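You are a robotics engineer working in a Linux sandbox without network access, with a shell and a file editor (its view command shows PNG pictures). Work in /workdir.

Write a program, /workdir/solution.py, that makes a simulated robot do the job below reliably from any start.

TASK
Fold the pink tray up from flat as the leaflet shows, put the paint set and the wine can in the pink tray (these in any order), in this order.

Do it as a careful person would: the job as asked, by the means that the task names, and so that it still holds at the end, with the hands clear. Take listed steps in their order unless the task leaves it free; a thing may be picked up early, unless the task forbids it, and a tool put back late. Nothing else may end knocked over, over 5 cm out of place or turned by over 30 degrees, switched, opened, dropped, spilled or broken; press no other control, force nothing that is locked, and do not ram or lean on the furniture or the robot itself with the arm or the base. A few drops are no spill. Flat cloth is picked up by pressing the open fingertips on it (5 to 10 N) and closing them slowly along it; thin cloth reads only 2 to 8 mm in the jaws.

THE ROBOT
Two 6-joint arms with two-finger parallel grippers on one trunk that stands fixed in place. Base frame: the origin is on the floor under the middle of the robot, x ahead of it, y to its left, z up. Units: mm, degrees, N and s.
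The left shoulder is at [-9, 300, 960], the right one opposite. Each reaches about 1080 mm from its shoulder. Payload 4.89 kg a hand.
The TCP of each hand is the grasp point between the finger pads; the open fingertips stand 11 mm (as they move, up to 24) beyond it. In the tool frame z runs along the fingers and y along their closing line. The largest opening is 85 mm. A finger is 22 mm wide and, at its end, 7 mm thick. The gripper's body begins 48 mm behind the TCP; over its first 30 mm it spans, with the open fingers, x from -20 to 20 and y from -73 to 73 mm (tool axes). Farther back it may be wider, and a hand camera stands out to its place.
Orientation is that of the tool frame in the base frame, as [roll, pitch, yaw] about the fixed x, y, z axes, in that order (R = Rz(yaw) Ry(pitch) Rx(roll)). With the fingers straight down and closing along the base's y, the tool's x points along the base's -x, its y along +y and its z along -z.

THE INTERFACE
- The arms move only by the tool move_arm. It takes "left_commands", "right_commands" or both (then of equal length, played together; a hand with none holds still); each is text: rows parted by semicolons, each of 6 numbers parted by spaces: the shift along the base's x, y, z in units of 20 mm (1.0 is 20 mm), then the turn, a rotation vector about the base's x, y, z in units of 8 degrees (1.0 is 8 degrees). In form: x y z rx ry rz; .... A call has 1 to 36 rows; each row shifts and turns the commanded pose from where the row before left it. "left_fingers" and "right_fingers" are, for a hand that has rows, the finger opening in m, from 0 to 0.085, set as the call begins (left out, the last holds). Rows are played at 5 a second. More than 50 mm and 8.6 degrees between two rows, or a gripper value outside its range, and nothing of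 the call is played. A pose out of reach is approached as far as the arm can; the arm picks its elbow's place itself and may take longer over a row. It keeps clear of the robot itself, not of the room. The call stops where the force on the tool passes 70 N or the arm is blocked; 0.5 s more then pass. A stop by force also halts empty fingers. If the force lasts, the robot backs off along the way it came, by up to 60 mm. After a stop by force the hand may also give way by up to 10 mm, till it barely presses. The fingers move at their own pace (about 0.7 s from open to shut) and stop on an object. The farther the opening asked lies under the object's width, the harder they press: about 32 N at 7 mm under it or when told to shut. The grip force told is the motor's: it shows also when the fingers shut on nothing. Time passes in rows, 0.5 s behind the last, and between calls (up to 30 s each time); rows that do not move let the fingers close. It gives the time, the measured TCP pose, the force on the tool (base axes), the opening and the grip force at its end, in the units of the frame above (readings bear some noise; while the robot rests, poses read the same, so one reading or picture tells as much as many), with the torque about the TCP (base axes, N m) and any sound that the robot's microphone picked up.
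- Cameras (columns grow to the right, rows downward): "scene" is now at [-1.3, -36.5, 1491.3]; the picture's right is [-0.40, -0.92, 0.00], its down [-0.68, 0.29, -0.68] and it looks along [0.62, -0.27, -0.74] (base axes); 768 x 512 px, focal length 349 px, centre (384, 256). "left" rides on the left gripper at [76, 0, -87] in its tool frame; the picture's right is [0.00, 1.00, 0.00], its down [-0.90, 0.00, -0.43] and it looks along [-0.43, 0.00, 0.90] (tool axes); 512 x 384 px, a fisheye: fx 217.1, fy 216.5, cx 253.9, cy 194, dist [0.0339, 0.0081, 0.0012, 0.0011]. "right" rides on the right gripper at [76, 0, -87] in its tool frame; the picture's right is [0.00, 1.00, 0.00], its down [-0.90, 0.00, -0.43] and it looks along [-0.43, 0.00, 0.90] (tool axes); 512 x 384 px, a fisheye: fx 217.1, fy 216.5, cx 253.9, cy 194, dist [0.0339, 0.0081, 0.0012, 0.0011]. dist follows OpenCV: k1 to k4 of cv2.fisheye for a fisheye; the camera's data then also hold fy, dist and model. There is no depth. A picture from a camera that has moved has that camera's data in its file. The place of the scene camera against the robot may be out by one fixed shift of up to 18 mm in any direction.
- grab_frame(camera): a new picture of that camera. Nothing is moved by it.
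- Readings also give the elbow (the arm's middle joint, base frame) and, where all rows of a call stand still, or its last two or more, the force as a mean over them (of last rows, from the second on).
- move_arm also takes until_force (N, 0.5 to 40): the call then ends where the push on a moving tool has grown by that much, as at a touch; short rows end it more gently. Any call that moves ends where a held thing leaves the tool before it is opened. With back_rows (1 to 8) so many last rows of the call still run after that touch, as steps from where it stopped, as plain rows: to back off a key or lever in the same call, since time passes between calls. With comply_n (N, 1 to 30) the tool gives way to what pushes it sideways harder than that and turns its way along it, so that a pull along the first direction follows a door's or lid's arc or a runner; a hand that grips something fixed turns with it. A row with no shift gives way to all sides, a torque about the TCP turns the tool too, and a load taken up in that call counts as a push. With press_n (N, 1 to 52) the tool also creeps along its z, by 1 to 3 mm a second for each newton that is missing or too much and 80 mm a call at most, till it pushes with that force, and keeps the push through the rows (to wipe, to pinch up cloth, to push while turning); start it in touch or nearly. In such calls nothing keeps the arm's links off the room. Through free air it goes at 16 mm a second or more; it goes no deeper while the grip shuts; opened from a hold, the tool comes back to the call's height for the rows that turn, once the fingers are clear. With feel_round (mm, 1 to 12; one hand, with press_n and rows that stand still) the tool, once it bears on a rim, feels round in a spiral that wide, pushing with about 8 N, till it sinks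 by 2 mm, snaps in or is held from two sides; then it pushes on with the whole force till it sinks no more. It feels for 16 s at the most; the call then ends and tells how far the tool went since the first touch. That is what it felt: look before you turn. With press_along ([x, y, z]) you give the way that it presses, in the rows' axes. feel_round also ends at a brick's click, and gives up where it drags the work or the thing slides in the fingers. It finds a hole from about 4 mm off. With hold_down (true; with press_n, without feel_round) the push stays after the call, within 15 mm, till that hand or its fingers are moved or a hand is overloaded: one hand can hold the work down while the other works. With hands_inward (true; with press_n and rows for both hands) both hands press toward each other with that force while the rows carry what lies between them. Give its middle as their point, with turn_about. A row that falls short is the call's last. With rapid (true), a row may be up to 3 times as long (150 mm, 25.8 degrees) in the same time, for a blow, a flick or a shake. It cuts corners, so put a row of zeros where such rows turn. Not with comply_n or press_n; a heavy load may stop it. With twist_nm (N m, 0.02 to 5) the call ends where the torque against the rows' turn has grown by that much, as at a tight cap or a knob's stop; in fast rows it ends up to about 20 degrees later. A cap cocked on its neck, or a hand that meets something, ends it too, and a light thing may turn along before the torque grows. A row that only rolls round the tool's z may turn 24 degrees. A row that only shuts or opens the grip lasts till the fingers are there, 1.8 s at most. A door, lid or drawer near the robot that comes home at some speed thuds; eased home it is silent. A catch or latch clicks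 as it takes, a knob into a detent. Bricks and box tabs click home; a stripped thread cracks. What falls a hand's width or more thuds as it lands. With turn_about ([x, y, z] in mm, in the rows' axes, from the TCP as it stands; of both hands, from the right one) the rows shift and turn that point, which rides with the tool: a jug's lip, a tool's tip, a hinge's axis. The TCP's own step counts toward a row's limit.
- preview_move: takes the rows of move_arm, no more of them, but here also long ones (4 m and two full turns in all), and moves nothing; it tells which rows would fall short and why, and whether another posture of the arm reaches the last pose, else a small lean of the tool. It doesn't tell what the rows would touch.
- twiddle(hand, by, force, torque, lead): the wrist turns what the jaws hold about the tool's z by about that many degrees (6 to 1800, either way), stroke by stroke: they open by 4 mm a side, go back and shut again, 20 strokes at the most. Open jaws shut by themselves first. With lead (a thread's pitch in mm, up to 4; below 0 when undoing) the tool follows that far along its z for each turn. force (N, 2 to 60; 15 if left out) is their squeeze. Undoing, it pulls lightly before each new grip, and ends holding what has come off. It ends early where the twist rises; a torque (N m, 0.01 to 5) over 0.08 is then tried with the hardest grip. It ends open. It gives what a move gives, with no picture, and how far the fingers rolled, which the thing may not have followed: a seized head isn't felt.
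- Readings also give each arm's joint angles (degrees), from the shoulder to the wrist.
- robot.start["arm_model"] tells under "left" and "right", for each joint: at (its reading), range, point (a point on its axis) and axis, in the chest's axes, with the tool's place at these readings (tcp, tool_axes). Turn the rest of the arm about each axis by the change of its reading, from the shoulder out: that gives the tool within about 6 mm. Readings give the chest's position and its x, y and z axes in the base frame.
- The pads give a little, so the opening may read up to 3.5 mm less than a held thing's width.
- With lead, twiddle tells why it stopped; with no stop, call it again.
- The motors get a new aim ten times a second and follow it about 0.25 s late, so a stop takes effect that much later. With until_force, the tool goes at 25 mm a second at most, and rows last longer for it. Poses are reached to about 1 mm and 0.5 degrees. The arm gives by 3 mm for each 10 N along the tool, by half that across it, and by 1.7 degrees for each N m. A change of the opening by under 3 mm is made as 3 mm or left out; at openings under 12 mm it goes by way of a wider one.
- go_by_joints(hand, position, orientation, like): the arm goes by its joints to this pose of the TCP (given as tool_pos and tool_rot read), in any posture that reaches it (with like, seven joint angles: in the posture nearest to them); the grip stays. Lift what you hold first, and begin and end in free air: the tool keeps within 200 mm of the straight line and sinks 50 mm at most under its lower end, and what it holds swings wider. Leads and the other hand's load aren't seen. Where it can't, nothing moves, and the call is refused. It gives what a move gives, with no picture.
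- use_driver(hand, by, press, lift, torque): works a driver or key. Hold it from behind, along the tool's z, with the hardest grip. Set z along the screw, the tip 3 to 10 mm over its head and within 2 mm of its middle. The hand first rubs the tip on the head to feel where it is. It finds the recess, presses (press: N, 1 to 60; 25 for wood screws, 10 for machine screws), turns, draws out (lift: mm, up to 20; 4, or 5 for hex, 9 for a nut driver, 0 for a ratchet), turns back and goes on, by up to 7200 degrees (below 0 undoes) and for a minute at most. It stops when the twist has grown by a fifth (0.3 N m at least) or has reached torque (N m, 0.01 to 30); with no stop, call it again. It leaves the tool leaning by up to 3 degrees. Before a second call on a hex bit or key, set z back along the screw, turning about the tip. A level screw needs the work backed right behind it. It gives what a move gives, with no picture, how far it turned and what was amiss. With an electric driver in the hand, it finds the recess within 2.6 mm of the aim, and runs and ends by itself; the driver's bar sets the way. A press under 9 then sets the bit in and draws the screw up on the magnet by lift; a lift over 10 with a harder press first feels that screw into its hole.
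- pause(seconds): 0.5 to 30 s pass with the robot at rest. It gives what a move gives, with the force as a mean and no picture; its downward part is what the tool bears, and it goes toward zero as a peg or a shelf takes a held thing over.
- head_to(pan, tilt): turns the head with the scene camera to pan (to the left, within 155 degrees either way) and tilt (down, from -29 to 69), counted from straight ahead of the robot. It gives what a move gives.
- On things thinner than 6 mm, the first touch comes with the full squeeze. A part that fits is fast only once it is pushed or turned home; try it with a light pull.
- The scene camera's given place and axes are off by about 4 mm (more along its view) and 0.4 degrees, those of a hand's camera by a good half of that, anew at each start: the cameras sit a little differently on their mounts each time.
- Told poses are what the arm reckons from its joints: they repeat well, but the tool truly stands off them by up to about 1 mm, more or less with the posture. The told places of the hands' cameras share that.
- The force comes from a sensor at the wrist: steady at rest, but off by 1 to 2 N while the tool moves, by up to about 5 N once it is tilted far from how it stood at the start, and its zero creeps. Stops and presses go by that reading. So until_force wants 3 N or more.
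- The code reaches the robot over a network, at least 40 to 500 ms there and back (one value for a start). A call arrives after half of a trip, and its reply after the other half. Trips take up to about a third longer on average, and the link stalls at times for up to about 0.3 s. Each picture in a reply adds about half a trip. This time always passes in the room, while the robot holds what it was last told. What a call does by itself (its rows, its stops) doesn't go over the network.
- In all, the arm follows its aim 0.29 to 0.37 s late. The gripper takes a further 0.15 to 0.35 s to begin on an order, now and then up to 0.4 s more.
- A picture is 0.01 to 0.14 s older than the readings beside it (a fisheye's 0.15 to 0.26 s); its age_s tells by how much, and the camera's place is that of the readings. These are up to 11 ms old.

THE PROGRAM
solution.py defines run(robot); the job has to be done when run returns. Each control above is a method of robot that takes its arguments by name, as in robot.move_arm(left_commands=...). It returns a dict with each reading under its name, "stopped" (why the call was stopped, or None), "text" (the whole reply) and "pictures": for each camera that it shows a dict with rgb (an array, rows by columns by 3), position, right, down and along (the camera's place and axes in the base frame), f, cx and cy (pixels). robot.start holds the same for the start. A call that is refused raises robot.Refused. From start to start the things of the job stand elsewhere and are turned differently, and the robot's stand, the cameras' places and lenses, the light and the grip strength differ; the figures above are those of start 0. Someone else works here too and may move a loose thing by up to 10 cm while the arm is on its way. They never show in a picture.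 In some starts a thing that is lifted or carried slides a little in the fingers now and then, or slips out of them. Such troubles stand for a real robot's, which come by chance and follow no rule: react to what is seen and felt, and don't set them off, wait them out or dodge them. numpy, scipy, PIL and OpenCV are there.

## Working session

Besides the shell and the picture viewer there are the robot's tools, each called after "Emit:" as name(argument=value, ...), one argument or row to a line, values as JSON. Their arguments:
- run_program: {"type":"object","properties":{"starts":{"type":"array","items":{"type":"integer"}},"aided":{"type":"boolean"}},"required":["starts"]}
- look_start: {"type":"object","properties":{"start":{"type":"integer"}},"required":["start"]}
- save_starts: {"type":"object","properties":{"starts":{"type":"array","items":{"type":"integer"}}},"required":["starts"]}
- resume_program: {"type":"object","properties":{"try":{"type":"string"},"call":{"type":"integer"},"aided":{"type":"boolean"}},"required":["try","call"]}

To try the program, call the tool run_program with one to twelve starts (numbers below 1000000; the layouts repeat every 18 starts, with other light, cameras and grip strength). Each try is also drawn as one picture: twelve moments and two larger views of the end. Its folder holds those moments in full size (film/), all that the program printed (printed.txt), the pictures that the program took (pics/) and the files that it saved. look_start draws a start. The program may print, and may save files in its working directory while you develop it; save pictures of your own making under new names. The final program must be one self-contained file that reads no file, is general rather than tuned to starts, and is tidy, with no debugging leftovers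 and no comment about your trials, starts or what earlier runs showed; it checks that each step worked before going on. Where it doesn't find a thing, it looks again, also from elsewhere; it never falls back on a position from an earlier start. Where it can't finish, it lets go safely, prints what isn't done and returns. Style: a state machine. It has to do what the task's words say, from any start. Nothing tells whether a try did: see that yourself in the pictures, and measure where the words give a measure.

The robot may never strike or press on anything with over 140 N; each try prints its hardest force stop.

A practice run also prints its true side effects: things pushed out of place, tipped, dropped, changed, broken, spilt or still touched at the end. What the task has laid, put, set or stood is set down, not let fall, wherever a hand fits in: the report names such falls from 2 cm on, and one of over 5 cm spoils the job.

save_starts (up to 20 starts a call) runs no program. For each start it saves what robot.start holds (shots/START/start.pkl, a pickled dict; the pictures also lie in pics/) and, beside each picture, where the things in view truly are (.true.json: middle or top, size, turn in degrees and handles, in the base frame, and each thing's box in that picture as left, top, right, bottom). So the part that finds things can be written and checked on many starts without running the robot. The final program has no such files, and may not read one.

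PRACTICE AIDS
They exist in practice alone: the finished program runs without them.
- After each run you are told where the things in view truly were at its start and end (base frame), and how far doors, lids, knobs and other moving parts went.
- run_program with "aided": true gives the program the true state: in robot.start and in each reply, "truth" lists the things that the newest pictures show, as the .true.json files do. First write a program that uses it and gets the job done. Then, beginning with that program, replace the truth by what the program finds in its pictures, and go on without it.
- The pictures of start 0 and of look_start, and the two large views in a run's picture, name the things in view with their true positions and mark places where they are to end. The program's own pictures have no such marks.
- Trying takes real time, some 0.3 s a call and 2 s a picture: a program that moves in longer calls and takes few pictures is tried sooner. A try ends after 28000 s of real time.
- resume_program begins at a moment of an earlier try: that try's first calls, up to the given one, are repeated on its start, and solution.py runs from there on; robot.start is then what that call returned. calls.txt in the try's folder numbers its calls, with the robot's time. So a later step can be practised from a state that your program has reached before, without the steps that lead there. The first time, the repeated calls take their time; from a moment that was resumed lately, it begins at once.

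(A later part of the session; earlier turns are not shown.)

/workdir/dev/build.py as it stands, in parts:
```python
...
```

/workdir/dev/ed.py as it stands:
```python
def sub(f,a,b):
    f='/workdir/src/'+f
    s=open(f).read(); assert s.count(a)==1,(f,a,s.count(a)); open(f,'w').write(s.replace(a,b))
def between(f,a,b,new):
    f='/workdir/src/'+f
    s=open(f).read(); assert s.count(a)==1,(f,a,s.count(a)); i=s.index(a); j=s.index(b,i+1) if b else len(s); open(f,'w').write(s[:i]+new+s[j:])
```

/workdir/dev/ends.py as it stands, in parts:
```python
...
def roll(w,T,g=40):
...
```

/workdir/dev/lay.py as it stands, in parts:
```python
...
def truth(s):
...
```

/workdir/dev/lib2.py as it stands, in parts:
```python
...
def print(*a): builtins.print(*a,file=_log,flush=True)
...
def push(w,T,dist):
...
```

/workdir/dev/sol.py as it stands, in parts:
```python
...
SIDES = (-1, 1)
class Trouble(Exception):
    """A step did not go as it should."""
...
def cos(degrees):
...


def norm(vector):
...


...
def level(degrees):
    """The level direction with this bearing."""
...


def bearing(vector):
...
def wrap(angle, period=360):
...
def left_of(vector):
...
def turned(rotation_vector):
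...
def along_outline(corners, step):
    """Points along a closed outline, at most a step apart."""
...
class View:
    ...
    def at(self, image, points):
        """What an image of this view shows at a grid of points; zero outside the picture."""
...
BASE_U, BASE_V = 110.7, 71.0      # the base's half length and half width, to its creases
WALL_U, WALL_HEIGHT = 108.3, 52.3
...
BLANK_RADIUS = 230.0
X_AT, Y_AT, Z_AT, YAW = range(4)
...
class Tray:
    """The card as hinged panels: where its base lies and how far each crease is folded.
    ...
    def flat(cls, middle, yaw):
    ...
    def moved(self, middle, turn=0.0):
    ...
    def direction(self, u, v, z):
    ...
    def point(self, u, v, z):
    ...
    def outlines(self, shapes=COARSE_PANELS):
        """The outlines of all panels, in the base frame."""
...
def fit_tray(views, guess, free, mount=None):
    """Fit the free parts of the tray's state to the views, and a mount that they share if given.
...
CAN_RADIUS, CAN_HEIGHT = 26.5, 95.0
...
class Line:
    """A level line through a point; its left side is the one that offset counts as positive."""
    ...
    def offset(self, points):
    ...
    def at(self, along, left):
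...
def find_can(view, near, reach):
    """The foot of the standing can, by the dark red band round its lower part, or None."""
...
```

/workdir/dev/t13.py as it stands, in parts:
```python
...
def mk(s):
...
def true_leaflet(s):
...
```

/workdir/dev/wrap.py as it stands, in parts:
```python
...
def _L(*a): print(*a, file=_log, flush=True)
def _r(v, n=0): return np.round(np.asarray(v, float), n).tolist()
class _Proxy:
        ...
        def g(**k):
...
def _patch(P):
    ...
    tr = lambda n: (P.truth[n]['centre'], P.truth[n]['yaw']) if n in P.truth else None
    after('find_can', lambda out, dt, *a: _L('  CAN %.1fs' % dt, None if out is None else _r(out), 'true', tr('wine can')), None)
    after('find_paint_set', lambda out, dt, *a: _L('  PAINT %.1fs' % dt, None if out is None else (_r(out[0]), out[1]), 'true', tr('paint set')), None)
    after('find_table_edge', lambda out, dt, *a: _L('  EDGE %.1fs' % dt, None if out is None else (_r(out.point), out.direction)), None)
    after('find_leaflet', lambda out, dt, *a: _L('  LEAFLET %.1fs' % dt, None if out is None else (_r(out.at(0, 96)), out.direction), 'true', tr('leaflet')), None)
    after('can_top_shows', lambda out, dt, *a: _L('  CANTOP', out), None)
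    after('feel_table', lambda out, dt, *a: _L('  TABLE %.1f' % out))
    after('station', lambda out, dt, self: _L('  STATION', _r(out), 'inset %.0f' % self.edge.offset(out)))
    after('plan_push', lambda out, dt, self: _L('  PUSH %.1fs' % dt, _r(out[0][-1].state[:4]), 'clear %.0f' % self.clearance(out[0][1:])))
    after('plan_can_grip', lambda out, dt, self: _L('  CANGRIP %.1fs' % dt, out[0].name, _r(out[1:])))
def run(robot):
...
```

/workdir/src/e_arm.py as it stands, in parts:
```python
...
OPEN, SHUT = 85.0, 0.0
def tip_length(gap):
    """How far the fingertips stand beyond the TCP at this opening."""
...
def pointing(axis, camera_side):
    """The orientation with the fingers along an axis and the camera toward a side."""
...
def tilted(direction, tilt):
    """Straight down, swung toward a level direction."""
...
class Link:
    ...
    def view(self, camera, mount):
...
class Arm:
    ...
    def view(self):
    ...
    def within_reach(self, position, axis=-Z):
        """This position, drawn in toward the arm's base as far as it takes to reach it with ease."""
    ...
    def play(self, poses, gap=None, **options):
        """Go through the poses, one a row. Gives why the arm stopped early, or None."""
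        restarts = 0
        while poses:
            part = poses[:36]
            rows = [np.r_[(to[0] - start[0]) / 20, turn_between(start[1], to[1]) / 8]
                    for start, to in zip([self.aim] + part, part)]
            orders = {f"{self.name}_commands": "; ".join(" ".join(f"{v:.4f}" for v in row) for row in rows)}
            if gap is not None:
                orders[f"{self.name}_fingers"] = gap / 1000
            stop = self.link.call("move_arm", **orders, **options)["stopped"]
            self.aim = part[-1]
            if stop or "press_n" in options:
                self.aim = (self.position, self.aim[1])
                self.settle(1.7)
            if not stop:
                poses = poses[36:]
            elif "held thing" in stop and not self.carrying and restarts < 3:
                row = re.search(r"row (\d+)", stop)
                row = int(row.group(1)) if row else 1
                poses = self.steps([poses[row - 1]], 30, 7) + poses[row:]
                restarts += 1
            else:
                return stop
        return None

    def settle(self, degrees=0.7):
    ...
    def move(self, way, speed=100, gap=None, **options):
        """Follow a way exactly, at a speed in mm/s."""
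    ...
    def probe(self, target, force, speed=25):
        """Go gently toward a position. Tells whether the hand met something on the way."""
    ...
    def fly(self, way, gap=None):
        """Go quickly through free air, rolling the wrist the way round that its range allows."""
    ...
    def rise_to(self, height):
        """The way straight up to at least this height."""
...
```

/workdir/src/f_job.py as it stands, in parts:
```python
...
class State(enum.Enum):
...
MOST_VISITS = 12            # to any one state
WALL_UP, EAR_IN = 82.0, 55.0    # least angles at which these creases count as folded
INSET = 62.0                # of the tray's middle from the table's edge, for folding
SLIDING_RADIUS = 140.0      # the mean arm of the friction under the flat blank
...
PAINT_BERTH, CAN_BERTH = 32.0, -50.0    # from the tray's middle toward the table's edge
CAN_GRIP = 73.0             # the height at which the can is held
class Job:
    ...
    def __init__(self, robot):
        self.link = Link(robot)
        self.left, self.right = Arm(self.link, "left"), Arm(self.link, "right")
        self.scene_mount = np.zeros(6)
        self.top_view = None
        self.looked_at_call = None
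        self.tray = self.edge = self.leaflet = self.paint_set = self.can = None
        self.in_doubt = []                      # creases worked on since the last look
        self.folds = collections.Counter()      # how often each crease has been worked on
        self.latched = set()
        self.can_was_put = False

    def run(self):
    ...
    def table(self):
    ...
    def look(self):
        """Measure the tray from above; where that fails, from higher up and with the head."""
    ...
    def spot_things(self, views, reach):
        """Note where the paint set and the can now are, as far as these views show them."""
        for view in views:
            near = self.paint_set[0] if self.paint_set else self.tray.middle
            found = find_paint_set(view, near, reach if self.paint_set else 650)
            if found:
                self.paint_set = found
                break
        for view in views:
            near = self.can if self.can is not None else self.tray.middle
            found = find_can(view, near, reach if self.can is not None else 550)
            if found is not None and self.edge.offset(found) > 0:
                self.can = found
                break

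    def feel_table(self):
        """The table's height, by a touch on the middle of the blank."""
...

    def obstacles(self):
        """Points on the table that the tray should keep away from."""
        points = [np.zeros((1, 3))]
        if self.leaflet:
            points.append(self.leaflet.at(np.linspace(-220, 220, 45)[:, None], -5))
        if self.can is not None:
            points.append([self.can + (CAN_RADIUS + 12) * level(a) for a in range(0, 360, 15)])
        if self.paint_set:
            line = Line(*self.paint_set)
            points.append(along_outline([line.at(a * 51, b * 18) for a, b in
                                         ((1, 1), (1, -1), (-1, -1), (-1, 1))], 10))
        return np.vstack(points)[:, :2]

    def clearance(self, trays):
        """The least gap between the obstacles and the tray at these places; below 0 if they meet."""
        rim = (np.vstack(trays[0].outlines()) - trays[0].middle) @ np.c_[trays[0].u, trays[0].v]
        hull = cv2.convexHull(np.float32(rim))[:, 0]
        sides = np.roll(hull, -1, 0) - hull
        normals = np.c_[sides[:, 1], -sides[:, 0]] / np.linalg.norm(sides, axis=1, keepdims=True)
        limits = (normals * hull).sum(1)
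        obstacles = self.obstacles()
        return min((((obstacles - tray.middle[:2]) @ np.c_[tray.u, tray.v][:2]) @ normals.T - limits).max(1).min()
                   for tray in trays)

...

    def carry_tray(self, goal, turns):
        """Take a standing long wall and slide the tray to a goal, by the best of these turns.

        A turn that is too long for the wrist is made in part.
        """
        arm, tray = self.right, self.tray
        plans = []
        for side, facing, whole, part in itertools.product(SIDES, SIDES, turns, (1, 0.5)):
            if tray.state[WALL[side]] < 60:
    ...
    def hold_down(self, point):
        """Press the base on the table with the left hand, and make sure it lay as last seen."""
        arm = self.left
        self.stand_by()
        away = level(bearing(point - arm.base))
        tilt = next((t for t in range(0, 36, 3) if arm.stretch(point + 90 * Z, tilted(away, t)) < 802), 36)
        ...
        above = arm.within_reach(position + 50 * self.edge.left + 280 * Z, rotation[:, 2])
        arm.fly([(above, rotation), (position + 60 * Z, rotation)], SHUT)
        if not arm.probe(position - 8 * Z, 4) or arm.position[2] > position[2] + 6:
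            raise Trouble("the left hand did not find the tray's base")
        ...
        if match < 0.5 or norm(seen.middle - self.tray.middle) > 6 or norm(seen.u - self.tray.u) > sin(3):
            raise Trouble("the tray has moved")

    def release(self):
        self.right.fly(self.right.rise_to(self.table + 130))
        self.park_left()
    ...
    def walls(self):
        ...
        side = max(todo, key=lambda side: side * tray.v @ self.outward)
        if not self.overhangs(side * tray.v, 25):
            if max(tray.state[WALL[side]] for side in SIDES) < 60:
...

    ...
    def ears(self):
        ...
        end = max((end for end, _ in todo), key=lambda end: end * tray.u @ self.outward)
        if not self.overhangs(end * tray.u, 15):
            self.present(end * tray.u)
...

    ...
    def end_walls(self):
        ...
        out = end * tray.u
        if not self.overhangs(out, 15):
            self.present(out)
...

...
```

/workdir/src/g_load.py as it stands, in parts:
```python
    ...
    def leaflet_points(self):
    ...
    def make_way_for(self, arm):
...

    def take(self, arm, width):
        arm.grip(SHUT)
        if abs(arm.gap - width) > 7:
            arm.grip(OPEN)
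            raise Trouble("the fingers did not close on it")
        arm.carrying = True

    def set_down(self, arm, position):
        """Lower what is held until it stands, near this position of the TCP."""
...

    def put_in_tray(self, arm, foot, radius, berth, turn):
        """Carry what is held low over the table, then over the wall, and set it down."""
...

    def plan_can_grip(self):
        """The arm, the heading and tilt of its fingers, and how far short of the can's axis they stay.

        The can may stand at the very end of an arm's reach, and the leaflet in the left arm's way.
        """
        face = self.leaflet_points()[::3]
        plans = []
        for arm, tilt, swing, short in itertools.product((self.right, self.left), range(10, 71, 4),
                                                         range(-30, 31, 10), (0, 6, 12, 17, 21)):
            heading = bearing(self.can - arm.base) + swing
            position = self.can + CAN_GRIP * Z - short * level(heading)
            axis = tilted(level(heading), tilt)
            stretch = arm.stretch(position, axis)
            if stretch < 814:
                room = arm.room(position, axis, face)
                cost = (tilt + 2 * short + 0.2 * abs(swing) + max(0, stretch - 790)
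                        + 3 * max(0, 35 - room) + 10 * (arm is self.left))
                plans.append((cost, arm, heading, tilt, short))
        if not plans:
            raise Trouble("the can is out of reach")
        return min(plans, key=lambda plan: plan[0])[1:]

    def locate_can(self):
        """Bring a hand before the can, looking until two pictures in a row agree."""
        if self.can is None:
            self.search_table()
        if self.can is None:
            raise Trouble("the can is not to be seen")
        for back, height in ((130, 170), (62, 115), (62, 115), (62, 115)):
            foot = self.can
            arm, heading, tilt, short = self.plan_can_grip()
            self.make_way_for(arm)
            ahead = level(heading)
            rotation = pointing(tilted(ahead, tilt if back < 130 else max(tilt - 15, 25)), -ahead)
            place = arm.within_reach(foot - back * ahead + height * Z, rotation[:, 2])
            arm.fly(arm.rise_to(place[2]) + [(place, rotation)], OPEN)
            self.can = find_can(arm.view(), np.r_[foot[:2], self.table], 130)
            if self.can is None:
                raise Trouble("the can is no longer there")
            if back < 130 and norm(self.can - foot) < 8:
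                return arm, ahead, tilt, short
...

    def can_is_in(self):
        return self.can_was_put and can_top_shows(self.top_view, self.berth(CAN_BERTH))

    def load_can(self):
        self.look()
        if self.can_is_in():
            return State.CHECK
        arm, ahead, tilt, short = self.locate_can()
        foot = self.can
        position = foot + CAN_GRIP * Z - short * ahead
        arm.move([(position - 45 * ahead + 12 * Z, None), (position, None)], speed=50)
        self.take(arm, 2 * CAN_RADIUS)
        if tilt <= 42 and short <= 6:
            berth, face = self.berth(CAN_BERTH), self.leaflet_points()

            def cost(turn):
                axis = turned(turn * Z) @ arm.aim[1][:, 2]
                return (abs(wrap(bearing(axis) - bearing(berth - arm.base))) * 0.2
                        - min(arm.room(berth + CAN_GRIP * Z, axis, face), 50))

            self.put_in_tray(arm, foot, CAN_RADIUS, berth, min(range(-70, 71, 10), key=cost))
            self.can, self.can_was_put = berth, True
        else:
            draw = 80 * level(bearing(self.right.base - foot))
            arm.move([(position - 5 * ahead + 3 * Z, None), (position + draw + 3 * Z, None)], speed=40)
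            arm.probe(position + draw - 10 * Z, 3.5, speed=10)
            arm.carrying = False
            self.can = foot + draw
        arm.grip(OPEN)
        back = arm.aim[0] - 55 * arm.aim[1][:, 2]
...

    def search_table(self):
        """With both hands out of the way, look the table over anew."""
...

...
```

View /workdir/runs/030_start8/film/04_23s.png

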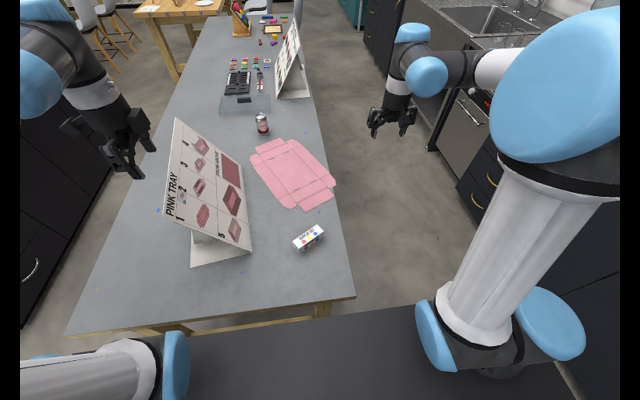

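```bash
cd /workdir/dev && cat > /tmp/e.py <<'E'
from ed import *
between('f_job.py','    def clearance(self, trays):','    def carry_tray(self','''    def clearance(self, places, outline=None):
        """The least gap between the obstacles and the tray at these places; below 0 if they meet.

        An outline in the tray's axes stands for something else that moves with the tray.
        """
        if outline is None:
            outline = (np.vstack(places[0].outlines()) - places[0].middle) @ np.c_[places[0].u, places[0].v]
        hull = cv2.convexHull(np.float32(outline))[:, 0]
        sides = np.roll(hull, -1, 0) - hull
        normals = np.c_[sides[:, 1], -sides[:, 0]] / np.linalg.norm(sides, axis=1, keepdims=True)
        limits = (normals * hull).sum(1)
        return min((((self.obstacles - place.middle[:2]) @ np.c_[place.u, place.v][:2]) @ normals.T
                    - limits).max(1).min() for place in places)

    def left_stretch(self, middle):
        """How far the left arm would have to stretch to hold the tray down at this place."""
        return self.left.stretch(middle + 50 * self.edge.left + 40 * Z)

    def awkwardness(self, middle):
        """A cost for folding at this place: the left hand should not have to lean far."""
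        stretch = self.left_stretch(middle)
        return (0.6 * abs(self.edge.offset(middle) - INSET)
                + 0.15 * max(0, stretch - 790) + 3 * max(0, stretch - MOST_STRETCH + 30))

    def station(self):
        """The place at the edge with room for the tray to turn round."""
        here = (self.tray.middle - self.edge.point) @ self.edge.along

        def cost(middle):
            room = np.linalg.norm(self.obstacles - middle[:2], axis=1).min() - BLANK_RADIUS
            return self.awkwardness(middle) - min(room, 20) + 0.03 * norm(middle - self.tray.middle)

        best = min((self.edge.at(here + shift, inset) for shift in range(-160, 161, 5)
                    for inset in (46, 50, 54, 58, 62, 66)), key=cost)
        return np.r_[best[:2], self.table]

    def overhangs(self, direction, slant):
        """Whether the flap in this direction points over the table's edge, within a slant."""
        middle = self.tray.middle
        return (direction @ self.outward > cos(slant) and 30 < self.edge.offset(middle) < 76
                and self.left_stretch(middle) < MOST_STRETCH)

    def plan_push(self, tray):
        """The best push from a place to the edge: its cost, the blank's way and the spot to push.

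        Pushed beside its middle, the blank turns as it goes.
        """
        side = np.sign(tray.v @ self.edge.left)
        plans = []
        for contact in range(-100, 101, 20):
            bend = math.degrees(-side * contact / SLIDING_RADIUS ** 2)
            places = [tray]
            while len(places) < 12 and (left := self.edge.offset(places[-1].middle) - INSET) > 2:
                step, last = min(25, left), places[-1]
                chord = turned(bend * step / 2 * Z) @ last.v * -side * step
                places.append(last.moved(last.middle + chord, bend * step))
            spot = np.array([contact, side * (BASE_V + WALL_HEIGHT + 11)])
            hand = spot + [[-73, 0], [73, 0], [-73, side * 22], [73, side * 22]]
            slant = abs(wrap(places[-1].state[YAW] - self.edge.direction, 180))
            cost = (self.awkwardness(places[-1].middle) + 0.4 * slant + 4 * max(0, slant - 17)
                    + 0.04 * abs(contact) + 3 * max(0, self.right.stretch(tray.point(*spot, 100)) - 795)
                    + max(0, 30 - self.clearance(places[1:] or places))
                    + 3 * max(0, 12 - self.clearance(places, hand)))
            plans.append((cost, places, tray.direction(*spot, 0)))
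        return min(plans, key=lambda plan: plan[0])

    def best_start(self):
        """The shift that takes the blank to the best place to be pushed from; it may be none."""
        tray = self.tray
        room = min(self.clearance([tray]), 20)

        def cost(shift):
            places = [tray.moved(tray.middle + share * shift) for share in (0.5, 1)]
            drag = 12 + 0.08 * norm(shift) + 3 * max(0, room - self.clearance(places))
            return self.plan_push(places[-1])[0] + (drag if shift.any() else 0)

        return min((along * self.edge.along + left * self.edge.left
                    for along in range(-100, 101, 25) for left in range(-50, 51, 25)), key=cost)

    def slide_fingers(self, start, way, force):
        """Set the open fingertips down at a pose and slide them through others, pressing lightly."""
        arm = self.right
        position, rotation = start
        position = np.r_[position[:2], self.table + tip_length(OPEN)]
        arm.fly([(position + 100 * Z, rotation), (position + 10 * Z, rotation)], OPEN)
        if not arm.probe(position - 12 * Z, 4, speed=15):
            raise Trouble("the fingers found no table")
        way = [(np.r_[place[:2], arm.aim[0][2]], orientation) for place, orientation in way]
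        arm.move(way, speed=60, press_n=force)
        arm.move([(arm.position - 3 * arm.rotation[:, 0] + 12 * Z, None)])

    def slide(self):
        """Push the blank by its far long edge till a wall overhangs the table.

        Where that would take it too near to something, first drag it aside by its base.
        """
        tray = self.look()
        if any(self.overhangs(side * tray.v, 25) for side in SIDES):
            return State.WALLS
        self.map_obstacles()
        shift = self.best_start() if self.drags < MOST_DRAGS else np.zeros(3)
        if shift.any():
            self.drags += 1
            self.tray = tray.moved(tray.middle + shift)
            rotation = pointing(-Z, self.outward)
            slip = shift * (1 / DRAG_SHARE - 1) / 2
            self.slide_fingers((tray.middle - slip, rotation), [(self.tray.middle + slip, rotation)], 6)
            return State.SLIDE
        _, places, spot = self.plan_push(tray)
        behind = tray.v * np.sign(tray.v @ spot)
        rotation = pointing(-Z, -behind)
        turns = [turned((place.state[YAW] - tray.state[YAW]) * Z) for place in places]
        self.tray = places[-1]
        self.slide_fingers((tray.middle + spot + 7 * behind, rotation),
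                           [(place.middle + turn @ spot, turn @ rotation) for place, turn in zip(places, turns)], 3)
        return State.SLIDE

''')
between('f_job.py','    def obstacles(self):','    def clearance(self','''    def map_obstacles(self):
        """Note the points on the table that the tray should keep away from."""
        points = [np.zeros((1, 3))]
        if self.leaflet:
            points.append(self.leaflet.at(np.linspace(-215, 215, 44)[:, None], 0))
        if self.can is not None:
            points.append([self.can + (CAN_RADIUS + 12) * level(a) for a in range(0, 360, 15)])
        if self.paint_set:
            line = Line(*self.paint_set)
            points.append(along_outline([line.at(a * 51, b * 18) for a, b in
                                         ((1, 1), (1, -1), (-1, -1), (-1, 1))], 10))
        self.obstacles = np.vstack(points)[:, :2]

''')
sub('f_job.py','''        self.map_obstacles()
        shift =''','''        shift =''')
sub('f_job.py','''                self.can = found
                break
''','''                self.can = found
                break
        self.map_obstacles()
''')
sub('f_job.py','''        self.in_doubt = []                      # creases''','''        self.obstacles = None
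        self.drags = 0
        self.in_doubt = []                      # creases''')
sub('f_job.py','''WALL_UP, EAR_IN''','''MOST_DRAGS = 4
MOST_STRETCH = 875.0        # that the left arm can make up for by leaning its hand
DRAG_SHARE = 0.72           # of the fingers' way that a dragged blank follows
WALL_UP, EAR_IN''')
sub('f_job.py','''        arm.fly([(above, rotation), (position + 60 * Z, rotation)], SHUT)
''','''        arm.fly([(above, rotation), (position + 75 * Z, rotation)], SHUT)
        first_view = None if arm.mount.any() else arm.view()
        arm.move([(position + 25 * Z, None)])
''')
sub('f_job.py','''            raise Trouble("the tray has moved")
''','''            raise Trouble("the tray has moved")
        if first_view:
            fit_tray([first_view], self.tray, [], arm.mount)
''')
between('g_load.py','    def take(self, arm, width):','    def set_down','''    def take(self, arm, width):
        arm.grip(width - 12)
        if abs(arm.gap - width) > 8:
            arm.grip(OPEN)
            raise Trouble("the fingers did not close on it")
        arm.carrying = True

''')
between('g_load.py','    def plan_can_grip(self):','    def can_is_in','''    def plan_can_grip(self):
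        """The arm, the heading and tilt of its fingers, and the TCP's place from the can's foot.

        The can may stand at the very end of an arm's reach, where only the fingertips get to it,
        and the leaflet in the left arm's way.
        """
        face = self.leaflet_points()
        plans = []
        for arm, tilt, swing, short, higher in itertools.product(
                (self.right, self.left), range(10, 68, 3), range(-20, 51, 10), (0, 6, 12, 18, 23, 27), (0, 12)):
            ahead = level(bearing(self.can - arm.base) + swing)
            grip, axis = (CAN_GRIP + higher) * Z - short * ahead, tilted(ahead, tilt)
            stretch = arm.stretch(self.can + grip, axis)
            if stretch < 815:
                cost = (tilt + 2 * short + higher + 0.2 * abs(swing) + max(0, stretch - 790)
                        + 4 * max(0, 40 - arm.room(self.can + grip, axis, face)) + 60 * (arm is self.left))
                plans.append((cost, arm, ahead, tilt, grip))
        if not plans:
            raise Trouble("the can is out of reach")
        return min(plans, key=lambda plan: plan[0])[1:]

    def locate_can(self):
        """Bring a hand before the can, looking until two pictures in a row agree."""
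        if self.can is None:
            self.search_table()
        if self.can is None:
            raise Trouble("the can is not to be seen")
        for back, height in ((130, 190), (70, 125), (70, 125), (70, 125)):
            foot = self.can
            arm, ahead, tilt, grip = self.plan_can_grip()
            self.make_way_for(arm)
            rotation = pointing(tilted(ahead, tilt if back < 130 else max(tilt - 15, 25)), -ahead)
            place = arm.within_reach(foot - back * ahead + height * Z, rotation[:, 2])
            arm.fly(arm.rise_to(place[2]) + [(place, rotation)], OPEN)
            self.can = find_can(arm.view(), np.r_[foot[:2], self.table], 130)
            if self.can is None:
                raise Trouble("the can is no longer there")
            if back < 130 and norm(self.can - foot) < 8:
                return arm, ahead, tilt, grip
        raise Trouble("the can does not stay in one place")

''')
between('g_load.py','    def load_can(self):','    def search_table','''    def load_can(self):
        """Put the can in the tray; if it is too far off for a full grip, draw it nearer first."""
        self.look()
        if self.can_is_in():
            return State.CHECK
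        arm, ahead, tilt, grip = self.locate_can()
        foot = self.can
        position = foot + grip
        arm.move([(position - 45 * ahead + 15 * Z, None), (position, None)], speed=50)
        self.take(arm, 2 * CAN_RADIUS)
        if arm is self.right and tilt <= 43 and norm(grip[:2]) < 7:
            berth = self.berth(CAN_BERTH)
            self.put_in_tray(arm, foot, CAN_RADIUS, berth, wrap(bearing(berth - arm.base) - bearing(ahead)))
            self.can, self.can_was_put = berth, True
        else:
            draw = 85 * level(bearing(self.right.base - foot))
            arm.move([(position + draw / 12 + 3 * Z, None), (position + draw + 3 * Z, None)], speed=40)
            arm.probe(position + draw - 10 * Z, 3.5, speed=10)
            arm.carrying = False
            self.can = foot + draw
        arm.grip(OPEN)
        back = arm.aim[0] - 55 * arm.aim[1][:, 2]
        arm.move([(back, None), (back + 50 * Z, None)])
        return State.WINE_CAN

''')
sub('e_arm.py','''            else:
                return stop
        return None''','''            else:
                self.carrying &= "held thing" not in stop
                return stop
        return None''')
E
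python /tmp/e.py 2>&1 || PYTHONPATH=. python /tmp/e.py; sed -i "s/_L('  PUSH %.1fs' % dt, _r(out\[0\]\[-1\].state\[:4\]), 'clear %.0f' % self.clearance(out\[0\]\[1:\]))/0/; s/after('plan_push', lambda out, dt, self: 0)/after('best_start', lambda out, dt, self: _L('  SHIFT %.1fs' % dt, _r(out), 'PUSH', _r(self.plan_push(self.tray)[1][-1].state[:4]), 'cost %.0f' % self.plan_push(self.tray)[0]))/; s/out\[0\].name, _r(out\[1:\]))/out[0].name, round(bearing(out[1])), out[2], round(norm(out[3][:2])), out[3][2])/" wrap.py; grep -n "SHIFT\|CANGRIP" wrap.py; cd .. && python dev/build.py && cd dev && cat > t18.py <<'E'
from t13 import *
from lay import truth
import time
EDGE={0:(521,-448,-45),1:(665,-235,-45),2:-348,3:-147,4:-197,5:-147,6:-347,7:-198,8:-147,9:-247,10:-247,11:-147,12:-297,13:-247,14:-297,15:-147,16:-297,17:-147}
def setup(s):
    j=mk(s); T=truth(s); t=T['pink tray']
    j.tray=Tray.flat([*t['centre'][:2],740],wrap(t['yaw'],180))
    e=EDGE[s]; j.edge=Line(np.array([e[0],e[1],740.]),e[2]) if isinstance(e,tuple) else Line(np.array([700.,e,740]),0)
    j.leaflet=true_leaflet(s) if s else Line(np.array([934,-170,740.])-96.5*left_of(level(-50)),-50)
    j.can=np.r_[T['wine can']['centre'][:2],740]; j.paint_set=(np.r_[T['paint set']['centre'][:2],740],T['paint set']['yaw']); j.map_obstacles()
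    return j
if __name__=='__main__':
  for s in range(18):
    j=setup(s); t0=time.time(); c0,p0,sp0=j.plan_push(j.tray); sh=j.best_start(); dt=time.time()-t0
    c,p,sp=j.plan_push(j.tray.moved(j.tray.middle+sh))
    r=lambda v:np.round(v).astype(int).tolist()
    t0=time.time(); g=j.plan_can_grip(); dt2=time.time()-t0
    print(s,r(j.tray.state[[0,1,3]]),'direct',round(c0),r(p0[-1].state[[0,1,3]]),'shift',r(sh[:2]),round(c),r(p[-1].state[[0,1,3]]),'clr',round(j.clearance(p[1:] or p)),'contact',round(sp@j.tray.u),'stn',r(j.station()[:2]),round(j.left_stretch(j.station())),'%.1fs'%dt,'| can',g[0].name,round(wrap(bearing(g[1])-bearing(j.can-g[0].base))),g[2],round(norm(g[3][:2])),g[3][2],round(g[0].room(j.can+g[3],tilted(g[1],g[2]),j.leaflet_points())),'%.1fs'%dt2)
E
python t18.py
```

```text
Traceback (most recent call last):
  File "/tmp/e.py", line 1, in <module>
    from ed import *
ModuleNotFoundError: No module named 'ed'
88:    after('best_start', lambda out, dt, self: _L('  SHIFT %.1fs' % dt, _r(out), 'PUSH', _r(self.plan_push(self.tray)[1][-1].state[:4]), 'cost %.0f' % self.plan_push(self.tray)[0]))
89:    after('plan_can_grip', lambda out, dt, self: _L('  CANGRIP %.1fs' % dt, out[0].name, round(bearing(out[1])), out[2], round(norm(out[3][:2])), out[3][2]))
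0 [683, -288, -58] direct 26 [539, -378, -58] shift [-18, -18] 8 [550, -390, -50] clr 47 contact -20 stn [530, -370] 801 1.0s | can right 0 10 0 73.0 187 1.2s
1 [777, -123, -36] direct 6 [720, -202, -36] shift [0, 0] 6 [720, -202, -36] clr 118 contact 0 stn [709, -191] 787 0.8s | can right 0 28 0 73.0 349 1.1s
2 [657, -210, -31] direct 50 [631, -286, -7] shift [50, 25] 7 [673, -286, -6] clr 29 contact -80 stn [677, -286] 793 0.8s | can right 0 13 0 73.0 315 1.3s
3 [691, 52, 10] direct 2 [705, -85, 2] shift [0, 0] 2 [705, -85, 2] clr 85 contact 20 stn [691, -85] 669 0.9s | can left 20 37 0 73.0 44 1.0s
4 [696, -11, -17] direct 7 [658, -135, -17] shift [0, 0] 7 [658, -135, -17] clr 43 contact 0 stn [696, -135] 704 0.9s | can right 0 49 0 73.0 147 1.4s
5 [637, 0, 3] direct 1 [641, -85, 3] shift [0, 0] 1 [641, -85, 3] clr 32 contact 0 stn [637, -85] 626 0.7s | can right 0 31 0 73.0 306 1.4s
6 [746, -159, 33] direct 202 [777, -285, -6] shift [-100, -25] 5 [678, -285, 2] clr 32 contact 100 stn [671, -285] 788 1.0s | can right 0 16 0 73.0 315 1.2s
7 [740, -53, 16] direct 3 [753, -136, 1] shift [0, 0] 3 [753, -136, 1] clr 65 contact 60 stn [740, -136] 740 0.8s | can left 40 43 0 73.0 44 0.9s
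8 [762, 10, 27] direct 9 [798, -83, 15] shift [0, 0] 9 [798, -83, 15] clr 34 contact 40 stn [762, -85] 728 0.8s | can left 30 37 27 85.0 2 1.0s
9 [726, -87, -42] direct 84 [678, -185, -10] shift [0, -50] 49 [695, -184, -25] clr 29 contact -100 stn [726, -185] 759 0.9s | can right 0 28 0 73.0 88 2.0s
10 [726, -65, -14] direct 6 [696, -184, -14] shift [0, 0] 6 [696, -184, -14] clr 38 contact 0 stn [726, -185] 759 0.8s | can right 0 34 0 73.0 200 1.0s
11 [659, -28, 0] direct 6 [664, -85, 10] shift [0, 0] 6 [664, -85, 10] clr 32 contact -60 stn [604, -97] 608 0.7s | can right 0 55 27 73.0 174 0.7s
12 [738, -155, 7] direct 4 [745, -235, 2] shift [0, 0] 4 [745, -235, 2] clr 42 contact 20 stn [723, -235] 790 0.7s | can right 0 34 0 73.0 250 1.0s
13 [586, -61, 34] direct 32 [646, -184, 18] shift [0, -25] 9 [631, -185, 15] clr 53 contact 60 stn [586, -185] 656 1.0s | can right 0 46 0 73.0 149 1.2s
14 [664, -141, -5] direct 12 [660, -235, 1] shift [0, 0] 12 [660, -235, 1] clr 19 contact -20 stn [669, -235] 750 0.7s | can right 0 49 0 73.0 200 0.7s
15 [685, 20, -19] direct 2 [667, -85, 0] shift [0, 0] 2 [667, -85, 0] clr 75 contact -60 stn [685, -85] 664 0.8s | can right 0 31 0 73.0 353 1.3s
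16 [695, -141, 23] direct 3 [714, -235, 0] shift [0, 0] 3 [714, -235, 0] clr 86 contact 80 stn [695, -235] 769 0.8s | can right 0 55 6 73.0 84 0.8s
17 [680, 31, -42] direct 72 [622, -85, -11] shift [50, -50] 22 [691, -85, -19] clr 33 contact -100 stn [690, -85] 668 1.0s | can right 0 34 0 73.0 237 1.5s
```

```bash
cd /workdir/dev && cat > /tmp/e.py <<'E'
from ed import *
sub('f_job.py','if any(self.overhangs(side * tray.v, 25) for side in SIDES):','if any(self.overhangs(side * tray.v, WALL_SLANT) for side in SIDES):')
sub('f_job.py','if not self.overhangs(side * tray.v, 25):','if not self.overhangs(side * tray.v, WALL_SLANT):')
sub('f_job.py','if not self.overhangs(end * tray.u, 15):','if not self.overhangs(end * tray.u, END_SLANT):')
sub('f_job.py','if not self.overhangs(out, 15):','if not self.overhangs(out, END_SLANT):')
sub('f_job.py','MOST_STRETCH = 875.0 ','MOST_STRETCH = 860.0 ')
sub('f_job.py','INSET = 62.0 ','WALL_SLANT, END_SLANT = 29.0, 15.0      # at most, of a crease against the table\'s edge\nINSET = 62.0 ')
E
PYTHONPATH=. python /tmp/e.py; cat > h1.py <<'E'

def HOOK(job, P):
    walls = job.walls
    def w():
        out = walls()
        return State.WINE_CAN if any(job.folds.values()) else out
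    job.walls = w
    job.check = lambda: State.DONE
    job.can_is_in = lambda: job.can_was_put
    job.run()
    _L('LEFT MOUNT', _r(job.left.mount, 2))
E
cd .. && python dev/build.py --hook dev/h1.py
```

```text
(no output)
```

Emit:
run_program(
  starts=[54,56,57,58,60,61,62,63,65,67,70,71],
  aided=true,
)

```text
start 54: the program ran to its end; ended at 0 s after 0 calls; force stops 0; side effects: none; picture: runs/031_start54/film.png
truly, at the start (base frame, mm): pink tray middle [683.0, -288.0, 741.0], turned 122.0 degrees; paint set middle [457.0, -98.0, 758.0], turned -148.0 degrees; pink tray inside top [679.0, -291.0, 742.0], turned 122.0 degrees; wine can middle [930.0, -568.0, 787.0], turned 149.0 degrees; pink tray right inner wall middle [579.0, -125.0, 741.0], turned to -0.0 degrees (shut 90.0, open 0.0); pink tray right wall top middle [594.0, -149.0, 741.0], turned to -0.0 degrees (shut 90.0, open 0.0); pink tray right outer wall middle [609.0, -173.0, 741.0], turned to 0.0 degrees (shut 90.0, open 0.0); pink tray right front ear middle [688.0, -119.0, 741.0], turned to -0.0 degrees (shut 90.0, open 0.0); pink tray right back ear middle [527.0, -221.0, 741.0], turned to -0.0 degrees (shut 90.0, open 0.0); pink tray back wall middle [601.0, -340.0, 741.0], turned to -0.0 degrees (shut 90.0, open 0.0); pink tray left back ear middle [677.0, -458.0, 741.0], turned to -0.0 degrees (shut 90.0, open 0.0); pink tray front wall middle [765.0, -236.0, 741.0], turned to -0.0 degrees (shut 90.0, open 0.0)
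truly, at the end (base frame, mm): pink tray middle [683.0, -288.0, 741.0], turned 122.0 degrees; paint set middle [457.0, -98.0, 758.0], turned -148.0 degrees; pink tray inside top [679.0, -291.0, 742.0], turned 122.0 degrees; wine can middle [930.0, -568.0, 787.0], turned 149.0 degrees; pink tray right inner wall middle [579.0, -125.0, 741.0], turned to -0.0 degrees (shut 90.0, open 0.0); pink tray right wall top middle [594.0, -149.0, 741.0], turned to -0.0 degrees (shut 90.0, open 0.0); pink tray right outer wall middle [609.0, -173.0, 741.0], turned to 0.0 degrees (shut 90.0, open 0.0); pink tray right front ear middle [688.0, -119.0, 741.0], turned to -0.0 degrees (shut 90.0, open 0.0); pink tray right back ear middle [527.0, -221.0, 741.0], turned to -0.0 degrees (shut 90.0, open 0.0); pink tray back wall middle [601.0, -340.0, 741.0], turned to -0.0 degrees (shut 90.0, open 0.0); pink tray left back ear middle [677.0, -458.0, 741.0], turned to -0.0 degrees (shut 90.0, open 0.0); pink tray front wall middle [765.0, -236.0, 741.0], turned to -0.0 degrees (shut 90.0, open 0.0)
truly, parts that move: pink tray right inner wall turns from 90 (shut) to 0 (open) degrees: -0 at the start, -0 to -0 on the way, -0 at the end; pink tray right wall top turns from 90 (shut) to 0 (open) degrees: -0 at the start, -0 to -0 on the way, -0 at the end; pink tray right outer wall turns from 90 (shut) to 0 (open) degrees: 0 at the start, 0 to 0 on the way, 0 at the end; pink tray right front ear turns from 90 (shut) to 0 (open) degrees: -0 at the start, -0 to -0 on the way, -0 at the end; pink tray right back ear turns from 90 (shut) to 0 (open) degrees: -0 at the start, -0 to -0 on the way, -0 at the end; pink tray back wall turns from 90 (shut) to 0 (open) degrees: -0 at the start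, -0 to -0 on the way, -0 at the end; pink tray left back ear turns from 90 (shut) to 0 (open) degrees: -0 at the start, -0 to -0 on the way, -0 at the end; pink tray front wall turns from 90 (shut) to 0 (open) degrees: -0 at the start, -0 to -0 on the way, -0 at the end
Traceback (most recent call last):
  File "solution.py", line 1606, in run
    try: HOOK(job, P)
         ~~~~^^^^^^^^
  File "solution.py", line 1623, in HOOK
    job.run()
    ~~~~~~~^^
  File "solution.py", line 788, in run
    state = handlers[state]()
  File "solution.py", line 1561, in w
    _pk.dump((name, _dump(self)), open('state_%03d.pkl' % P.n, 'wb'))
    ~~~~~~~~^^^^^^^^^^^^^^^^^^^^^^^^^^^^^^^^^^^^^^^^^^^^^^^^^^^^^^^^^
AttributeError: Can't get local object 'HOOK.<locals>.w'

start 56: the program ran to its end; ended at 0 s after 0 calls; force stops 0; side effects: none; picture: runs/031_start56/film.png
truly, at the start (base frame, mm): pink tray middle [657.0, -210.0, 741.0], turned -31.0 degrees; paint set middle [380.0, -258.0, 758.0], turned 45.0 degrees; pink tray inside top [659.0, -207.0, 742.0], turned -31.0 degrees; wine can middle [980.0, -186.0, 787.0], turned -60.0 degrees; leaflet middle [590.0, 170.0, 873.0], turned 8.0 degrees; pink tray left back ear middle [587.0, -56.0, 741.0], turned to 0.0 degrees (shut 90.0, open 0.0); pink tray left inner wall middle [492.0, -110.0, 741.0], turned to 0.0 degrees (shut 90.0, open 0.0); pink tray left wall top middle [516.0, -124.0, 741.0], turned to 0.0 degrees (shut 90.0, open 0.0); pink tray left outer wall middle [540.0, -139.0, 741.0], turned to 0.0 degrees (shut 90.0, open 0.0); pink tray back wall middle [708.0, -127.0, 741.0], turned to 0.0 degrees (shut 90.0, open 0.0); pink tray left front ear middle [488.0, -219.0, 741.0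], turned to 0.0 degrees (shut 90.0, open 0.0); pink tray front wall middle [607.0, -293.0, 741.0], turned to 0.0 degrees (shut 90.0, open 0.0); pink tray right front ear middle [727.0, -365.0, 741.0], turned to 0.0 degrees (shut 90.0, open 0.0); pink tray right back ear middle [826.0, -201.0, 741.0], turned to 0.0 degrees (shut 90.0, open 0.0)
truly, at the end (base frame, mm): pink tray middle [657.0, -210.0, 741.0], turned -31.0 degrees; paint set middle [380.0, -258.0, 758.0], turned 45.0 degrees; pink tray inside top [659.0, -207.0, 742.0], turned -31.0 degrees; wine can middle [980.0, -186.0, 787.0], turned -60.0 degrees; leaflet middle [590.0, 170.0, 873.0], turned 8.0 degrees; pink tray left back ear middle [587.0, -56.0, 741.0], turned to 0.0 degrees (shut 90.0, open 0.0); pink tray left inner wall middle [492.0, -110.0, 741.0], turned to 0.0 degrees (shut 90.0, open 0.0); pink tray left wall top middle [516.0, -124.0, 741.0], turned to 0.0 degrees (shut 90.0, open 0.0); pink tray left outer wall middle [540.0, -139.0, 741.0], turned to 0.0 degrees (shut 90.0, open 0.0); pink tray back wall middle [708.0, -127.0, 741.0], turned to 0.0 degrees (shut 90.0, open 0.0); pink tray left front ear middle [488.0, -219.0, 741.0], turned to 0.0 degrees (shut 90.0, open 0.0); pink tray front wall middle [607.0, -293.0, 741.0], turned to 0.0 degrees (shut 90.0, open 0.0); pink tray right front ear middle [727.0, -365.0, 741.0], turned to 0.0 degrees (shut 90.0, open 0.0); pink tray right back ear middle [826.0, -201.0, 741.0], turned to 0.0 degrees (shut 90.0, open 0.0)
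truly, parts that move: pink tray left back ear turns from 90 (shut) to 0 (open) degrees: 0 at the start, 0 to 0 on the way, 0 at the end; pink tray left inner wall turns from 90 (shut) to 0 (open) degrees: 0 at the start, 0 to 0 on the way, 0 at the end; pink tray left wall top turns from 90 (shut) to 0 (open) degrees: 0 at the start, 0 to 0 on the way, 0 at the end; pink tray left outer wall turns from 90 (shut) to 0 (open) degrees: 0 at the start, 0 to 0 on the way, 0 at the end; pink tray back wall turns from 90 (shut) to 0 (open) degrees: 0 at the start, 0 to 0 on the way, 0 at the end; pink tray left front ear turns from 90 (shut) to 0 (open) degrees: 0 at the start, 0 to 0 on the way, 0 at the end; pink tray front wall turns from 90 (shut) to 0 (open) degrees: 0 at the start, 0 to 0 on the way, 0 at the end; pink tray right front ear turns from 90 (shut) to 0 (open) degrees: 0 at the start, 0 to 0 on the way, 0 at the end
Traceback (most recent call last):
  File "solution.py", line 1606, in run
    try: HOOK(job, P)
         ~~~~^^^^^^^^
  File "solution.py", line 1623, in HOOK
    job.run()
    ~~~~~~~^^
  File "solution.py", line 788, in run
    state = handlers[state]()
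  File "solution.py", line 1561, in w
    _pk.dump((name, _dump(self)), open('state_%03d.pkl' % P.n, 'wb'))
    ~~~~~~~~^^^^^^^^^^^^^^^^^^^^^^^^^^^^^^^^^^^^^^^^^^^^^^^^^^^^^^^^^
AttributeError: Can't get local object 'HOOK.<locals>.w'

start 57: the program ran to its end; ended at 0 s after 0 calls; force stops 0; side effects: none; picture: runs/031_start57/film.png
truly, at the start (base frame, mm): pink tray middle [691.0, 52.0, 741.0], turned -170.0 degrees; paint set middle [321.0, 7.0, 758.0], turned -48.0 degrees; pink tray inside top [691.0, 48.0, 742.0], turned -170.0 degrees; wine can middle [1030.0, 123.0, 787.0], turned 111.0 degrees; leaflet middle [662.0, 384.0, 873.0], turned -10.0 degrees; pink tray right back ear middle [569.0, -66.0, 741.0], turned to -0.0 degrees (shut 90.0, open 0.0); pink tray back wall middle [707.0, -44.0, 741.0], turned to -0.0 degrees (shut 90.0, open 0.0); pink tray right inner wall middle [500.0, 20.0, 741.0], turned to -0.0 degrees (shut 90.0, open 0.0); pink tray right wall top middle [528.0, 24.0, 741.0], turned to -0.0 degrees (shut 90.0, open 0.0); pink tray right outer wall middle [556.0, 29.0, 741.0], turned to 0.0 degrees (shut 90.0, open 0.0); pink tray front wall middle [674.0, 148.0, 741.0], turned to -0.0 degrees (shut 90.0, open 0.0); pink tray right front ear middle [537.0, 123.0, 741.0], turned to -0.0 degrees (shut 90.0, open 0.0); pink tray left front ear middle [813.0, 170.0, 741.0], turned to -0.0 degrees (shut 90.0, open 0.0)
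truly, at the end (base frame, mm): pink tray middle [691.0, 52.0, 741.0], turned -170.0 degrees; paint set middle [321.0, 7.0, 758.0], turned -48.0 degrees; pink tray inside top [691.0, 48.0, 742.0], turned -170.0 degrees; wine can middle [1030.0, 123.0, 787.0], turned 111.0 degrees; leaflet middle [662.0, 384.0, 873.0], turned -10.0 degrees; pink tray right back ear middle [569.0, -66.0, 741.0], turned to -0.0 degrees (shut 90.0, open 0.0); pink tray back wall middle [707.0, -44.0, 741.0], turned to -0.0 degrees (shut 90.0, open 0.0); pink tray right inner wall middle [500.0, 20.0, 741.0], turned to -0.0 degrees (shut 90.0, open 0.0); pink tray right wall top middle [528.0, 24.0, 741.0], turned to -0.0 degrees (shut 90.0, open 0.0); pink tray right outer wall middle [556.0, 29.0, 741.0], turned to 0.0 degrees (shut 90.0, open 0.0); pink tray front wall middle [674.0, 148.0, 741.0], turned to -0.0 degrees (shut 90.0, open 0.0); pink tray right front ear middle [537.0, 123.0, 741.0], turned to -0.0 degrees (shut 90.0, open 0.0); pink tray left front ear middle [813.0, 170.0, 741.0], turned to -0.0 degrees (shut 90.0, open 0.0)
truly, parts that move: pink tray right back ear turns from 90 (shut) to 0 (open) degrees: -0 at the start, -0 to -0 on the way, -0 at the end; pink tray back wall turns from 90 (shut) to 0 (open) degrees: -0 at the start, -0 to -0 on the way, -0 at the end; pink tray right inner wall turns from 90 (shut) to 0 (open) degrees: -0 at the start, -0 to -0 on the way, -0 at the end; pink tray right wall top turns from 90 (shut) to 0 (open) degrees: -0 at the start, -0 to -0 on the way, -0 at the end; pink tray right outer wall turns from 90 (shut) to 0 (open) degrees: 0 at the start, 0 to 0 on the way, 0 at the end; pink tray front wall turns from 90 (shut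) to 0 (open) degrees: -0 at the start, -0 to -0 on the way, -0 at the end; pink tray right front ear turns from 90 (shut) to 0 (open) degrees: -0 at the start, -0 to -0 on the way, -0 at the end; pink tray left front ear turns from 90 (shut) to 0 (open) degrees: -0 at the start, -0 to -0 on the way, -0 at the end
Traceback (most recent call last):
  File "solution.py", line 1606, in run
    try: HOOK(job, P)
         ~~~~^^^^^^^^
  File "solution.py", line 1623, in HOOK
    job.run()
    ~~~~~~~^^
  File "solution.py", line 788, in run
    state = handlers[state]()
  File "solution.py", line 1561, in w
    _pk.dump((name, _dump(self)), open('state_%03d.pkl' % P.n, 'wb'))
    ~~~~~~~~^^^^^^^^^^^^^^^^^^^^^^^^^^^^^^^^^^^^^^^^^^^^^^^^^^^^^^^^^
AttributeError: Can't get local object 'HOOK.<locals>.w'

start 58: the program ran to its end; ended at 0 s after 0 calls; force stops 0; side effects: none; picture: runs/031_start58/film.png
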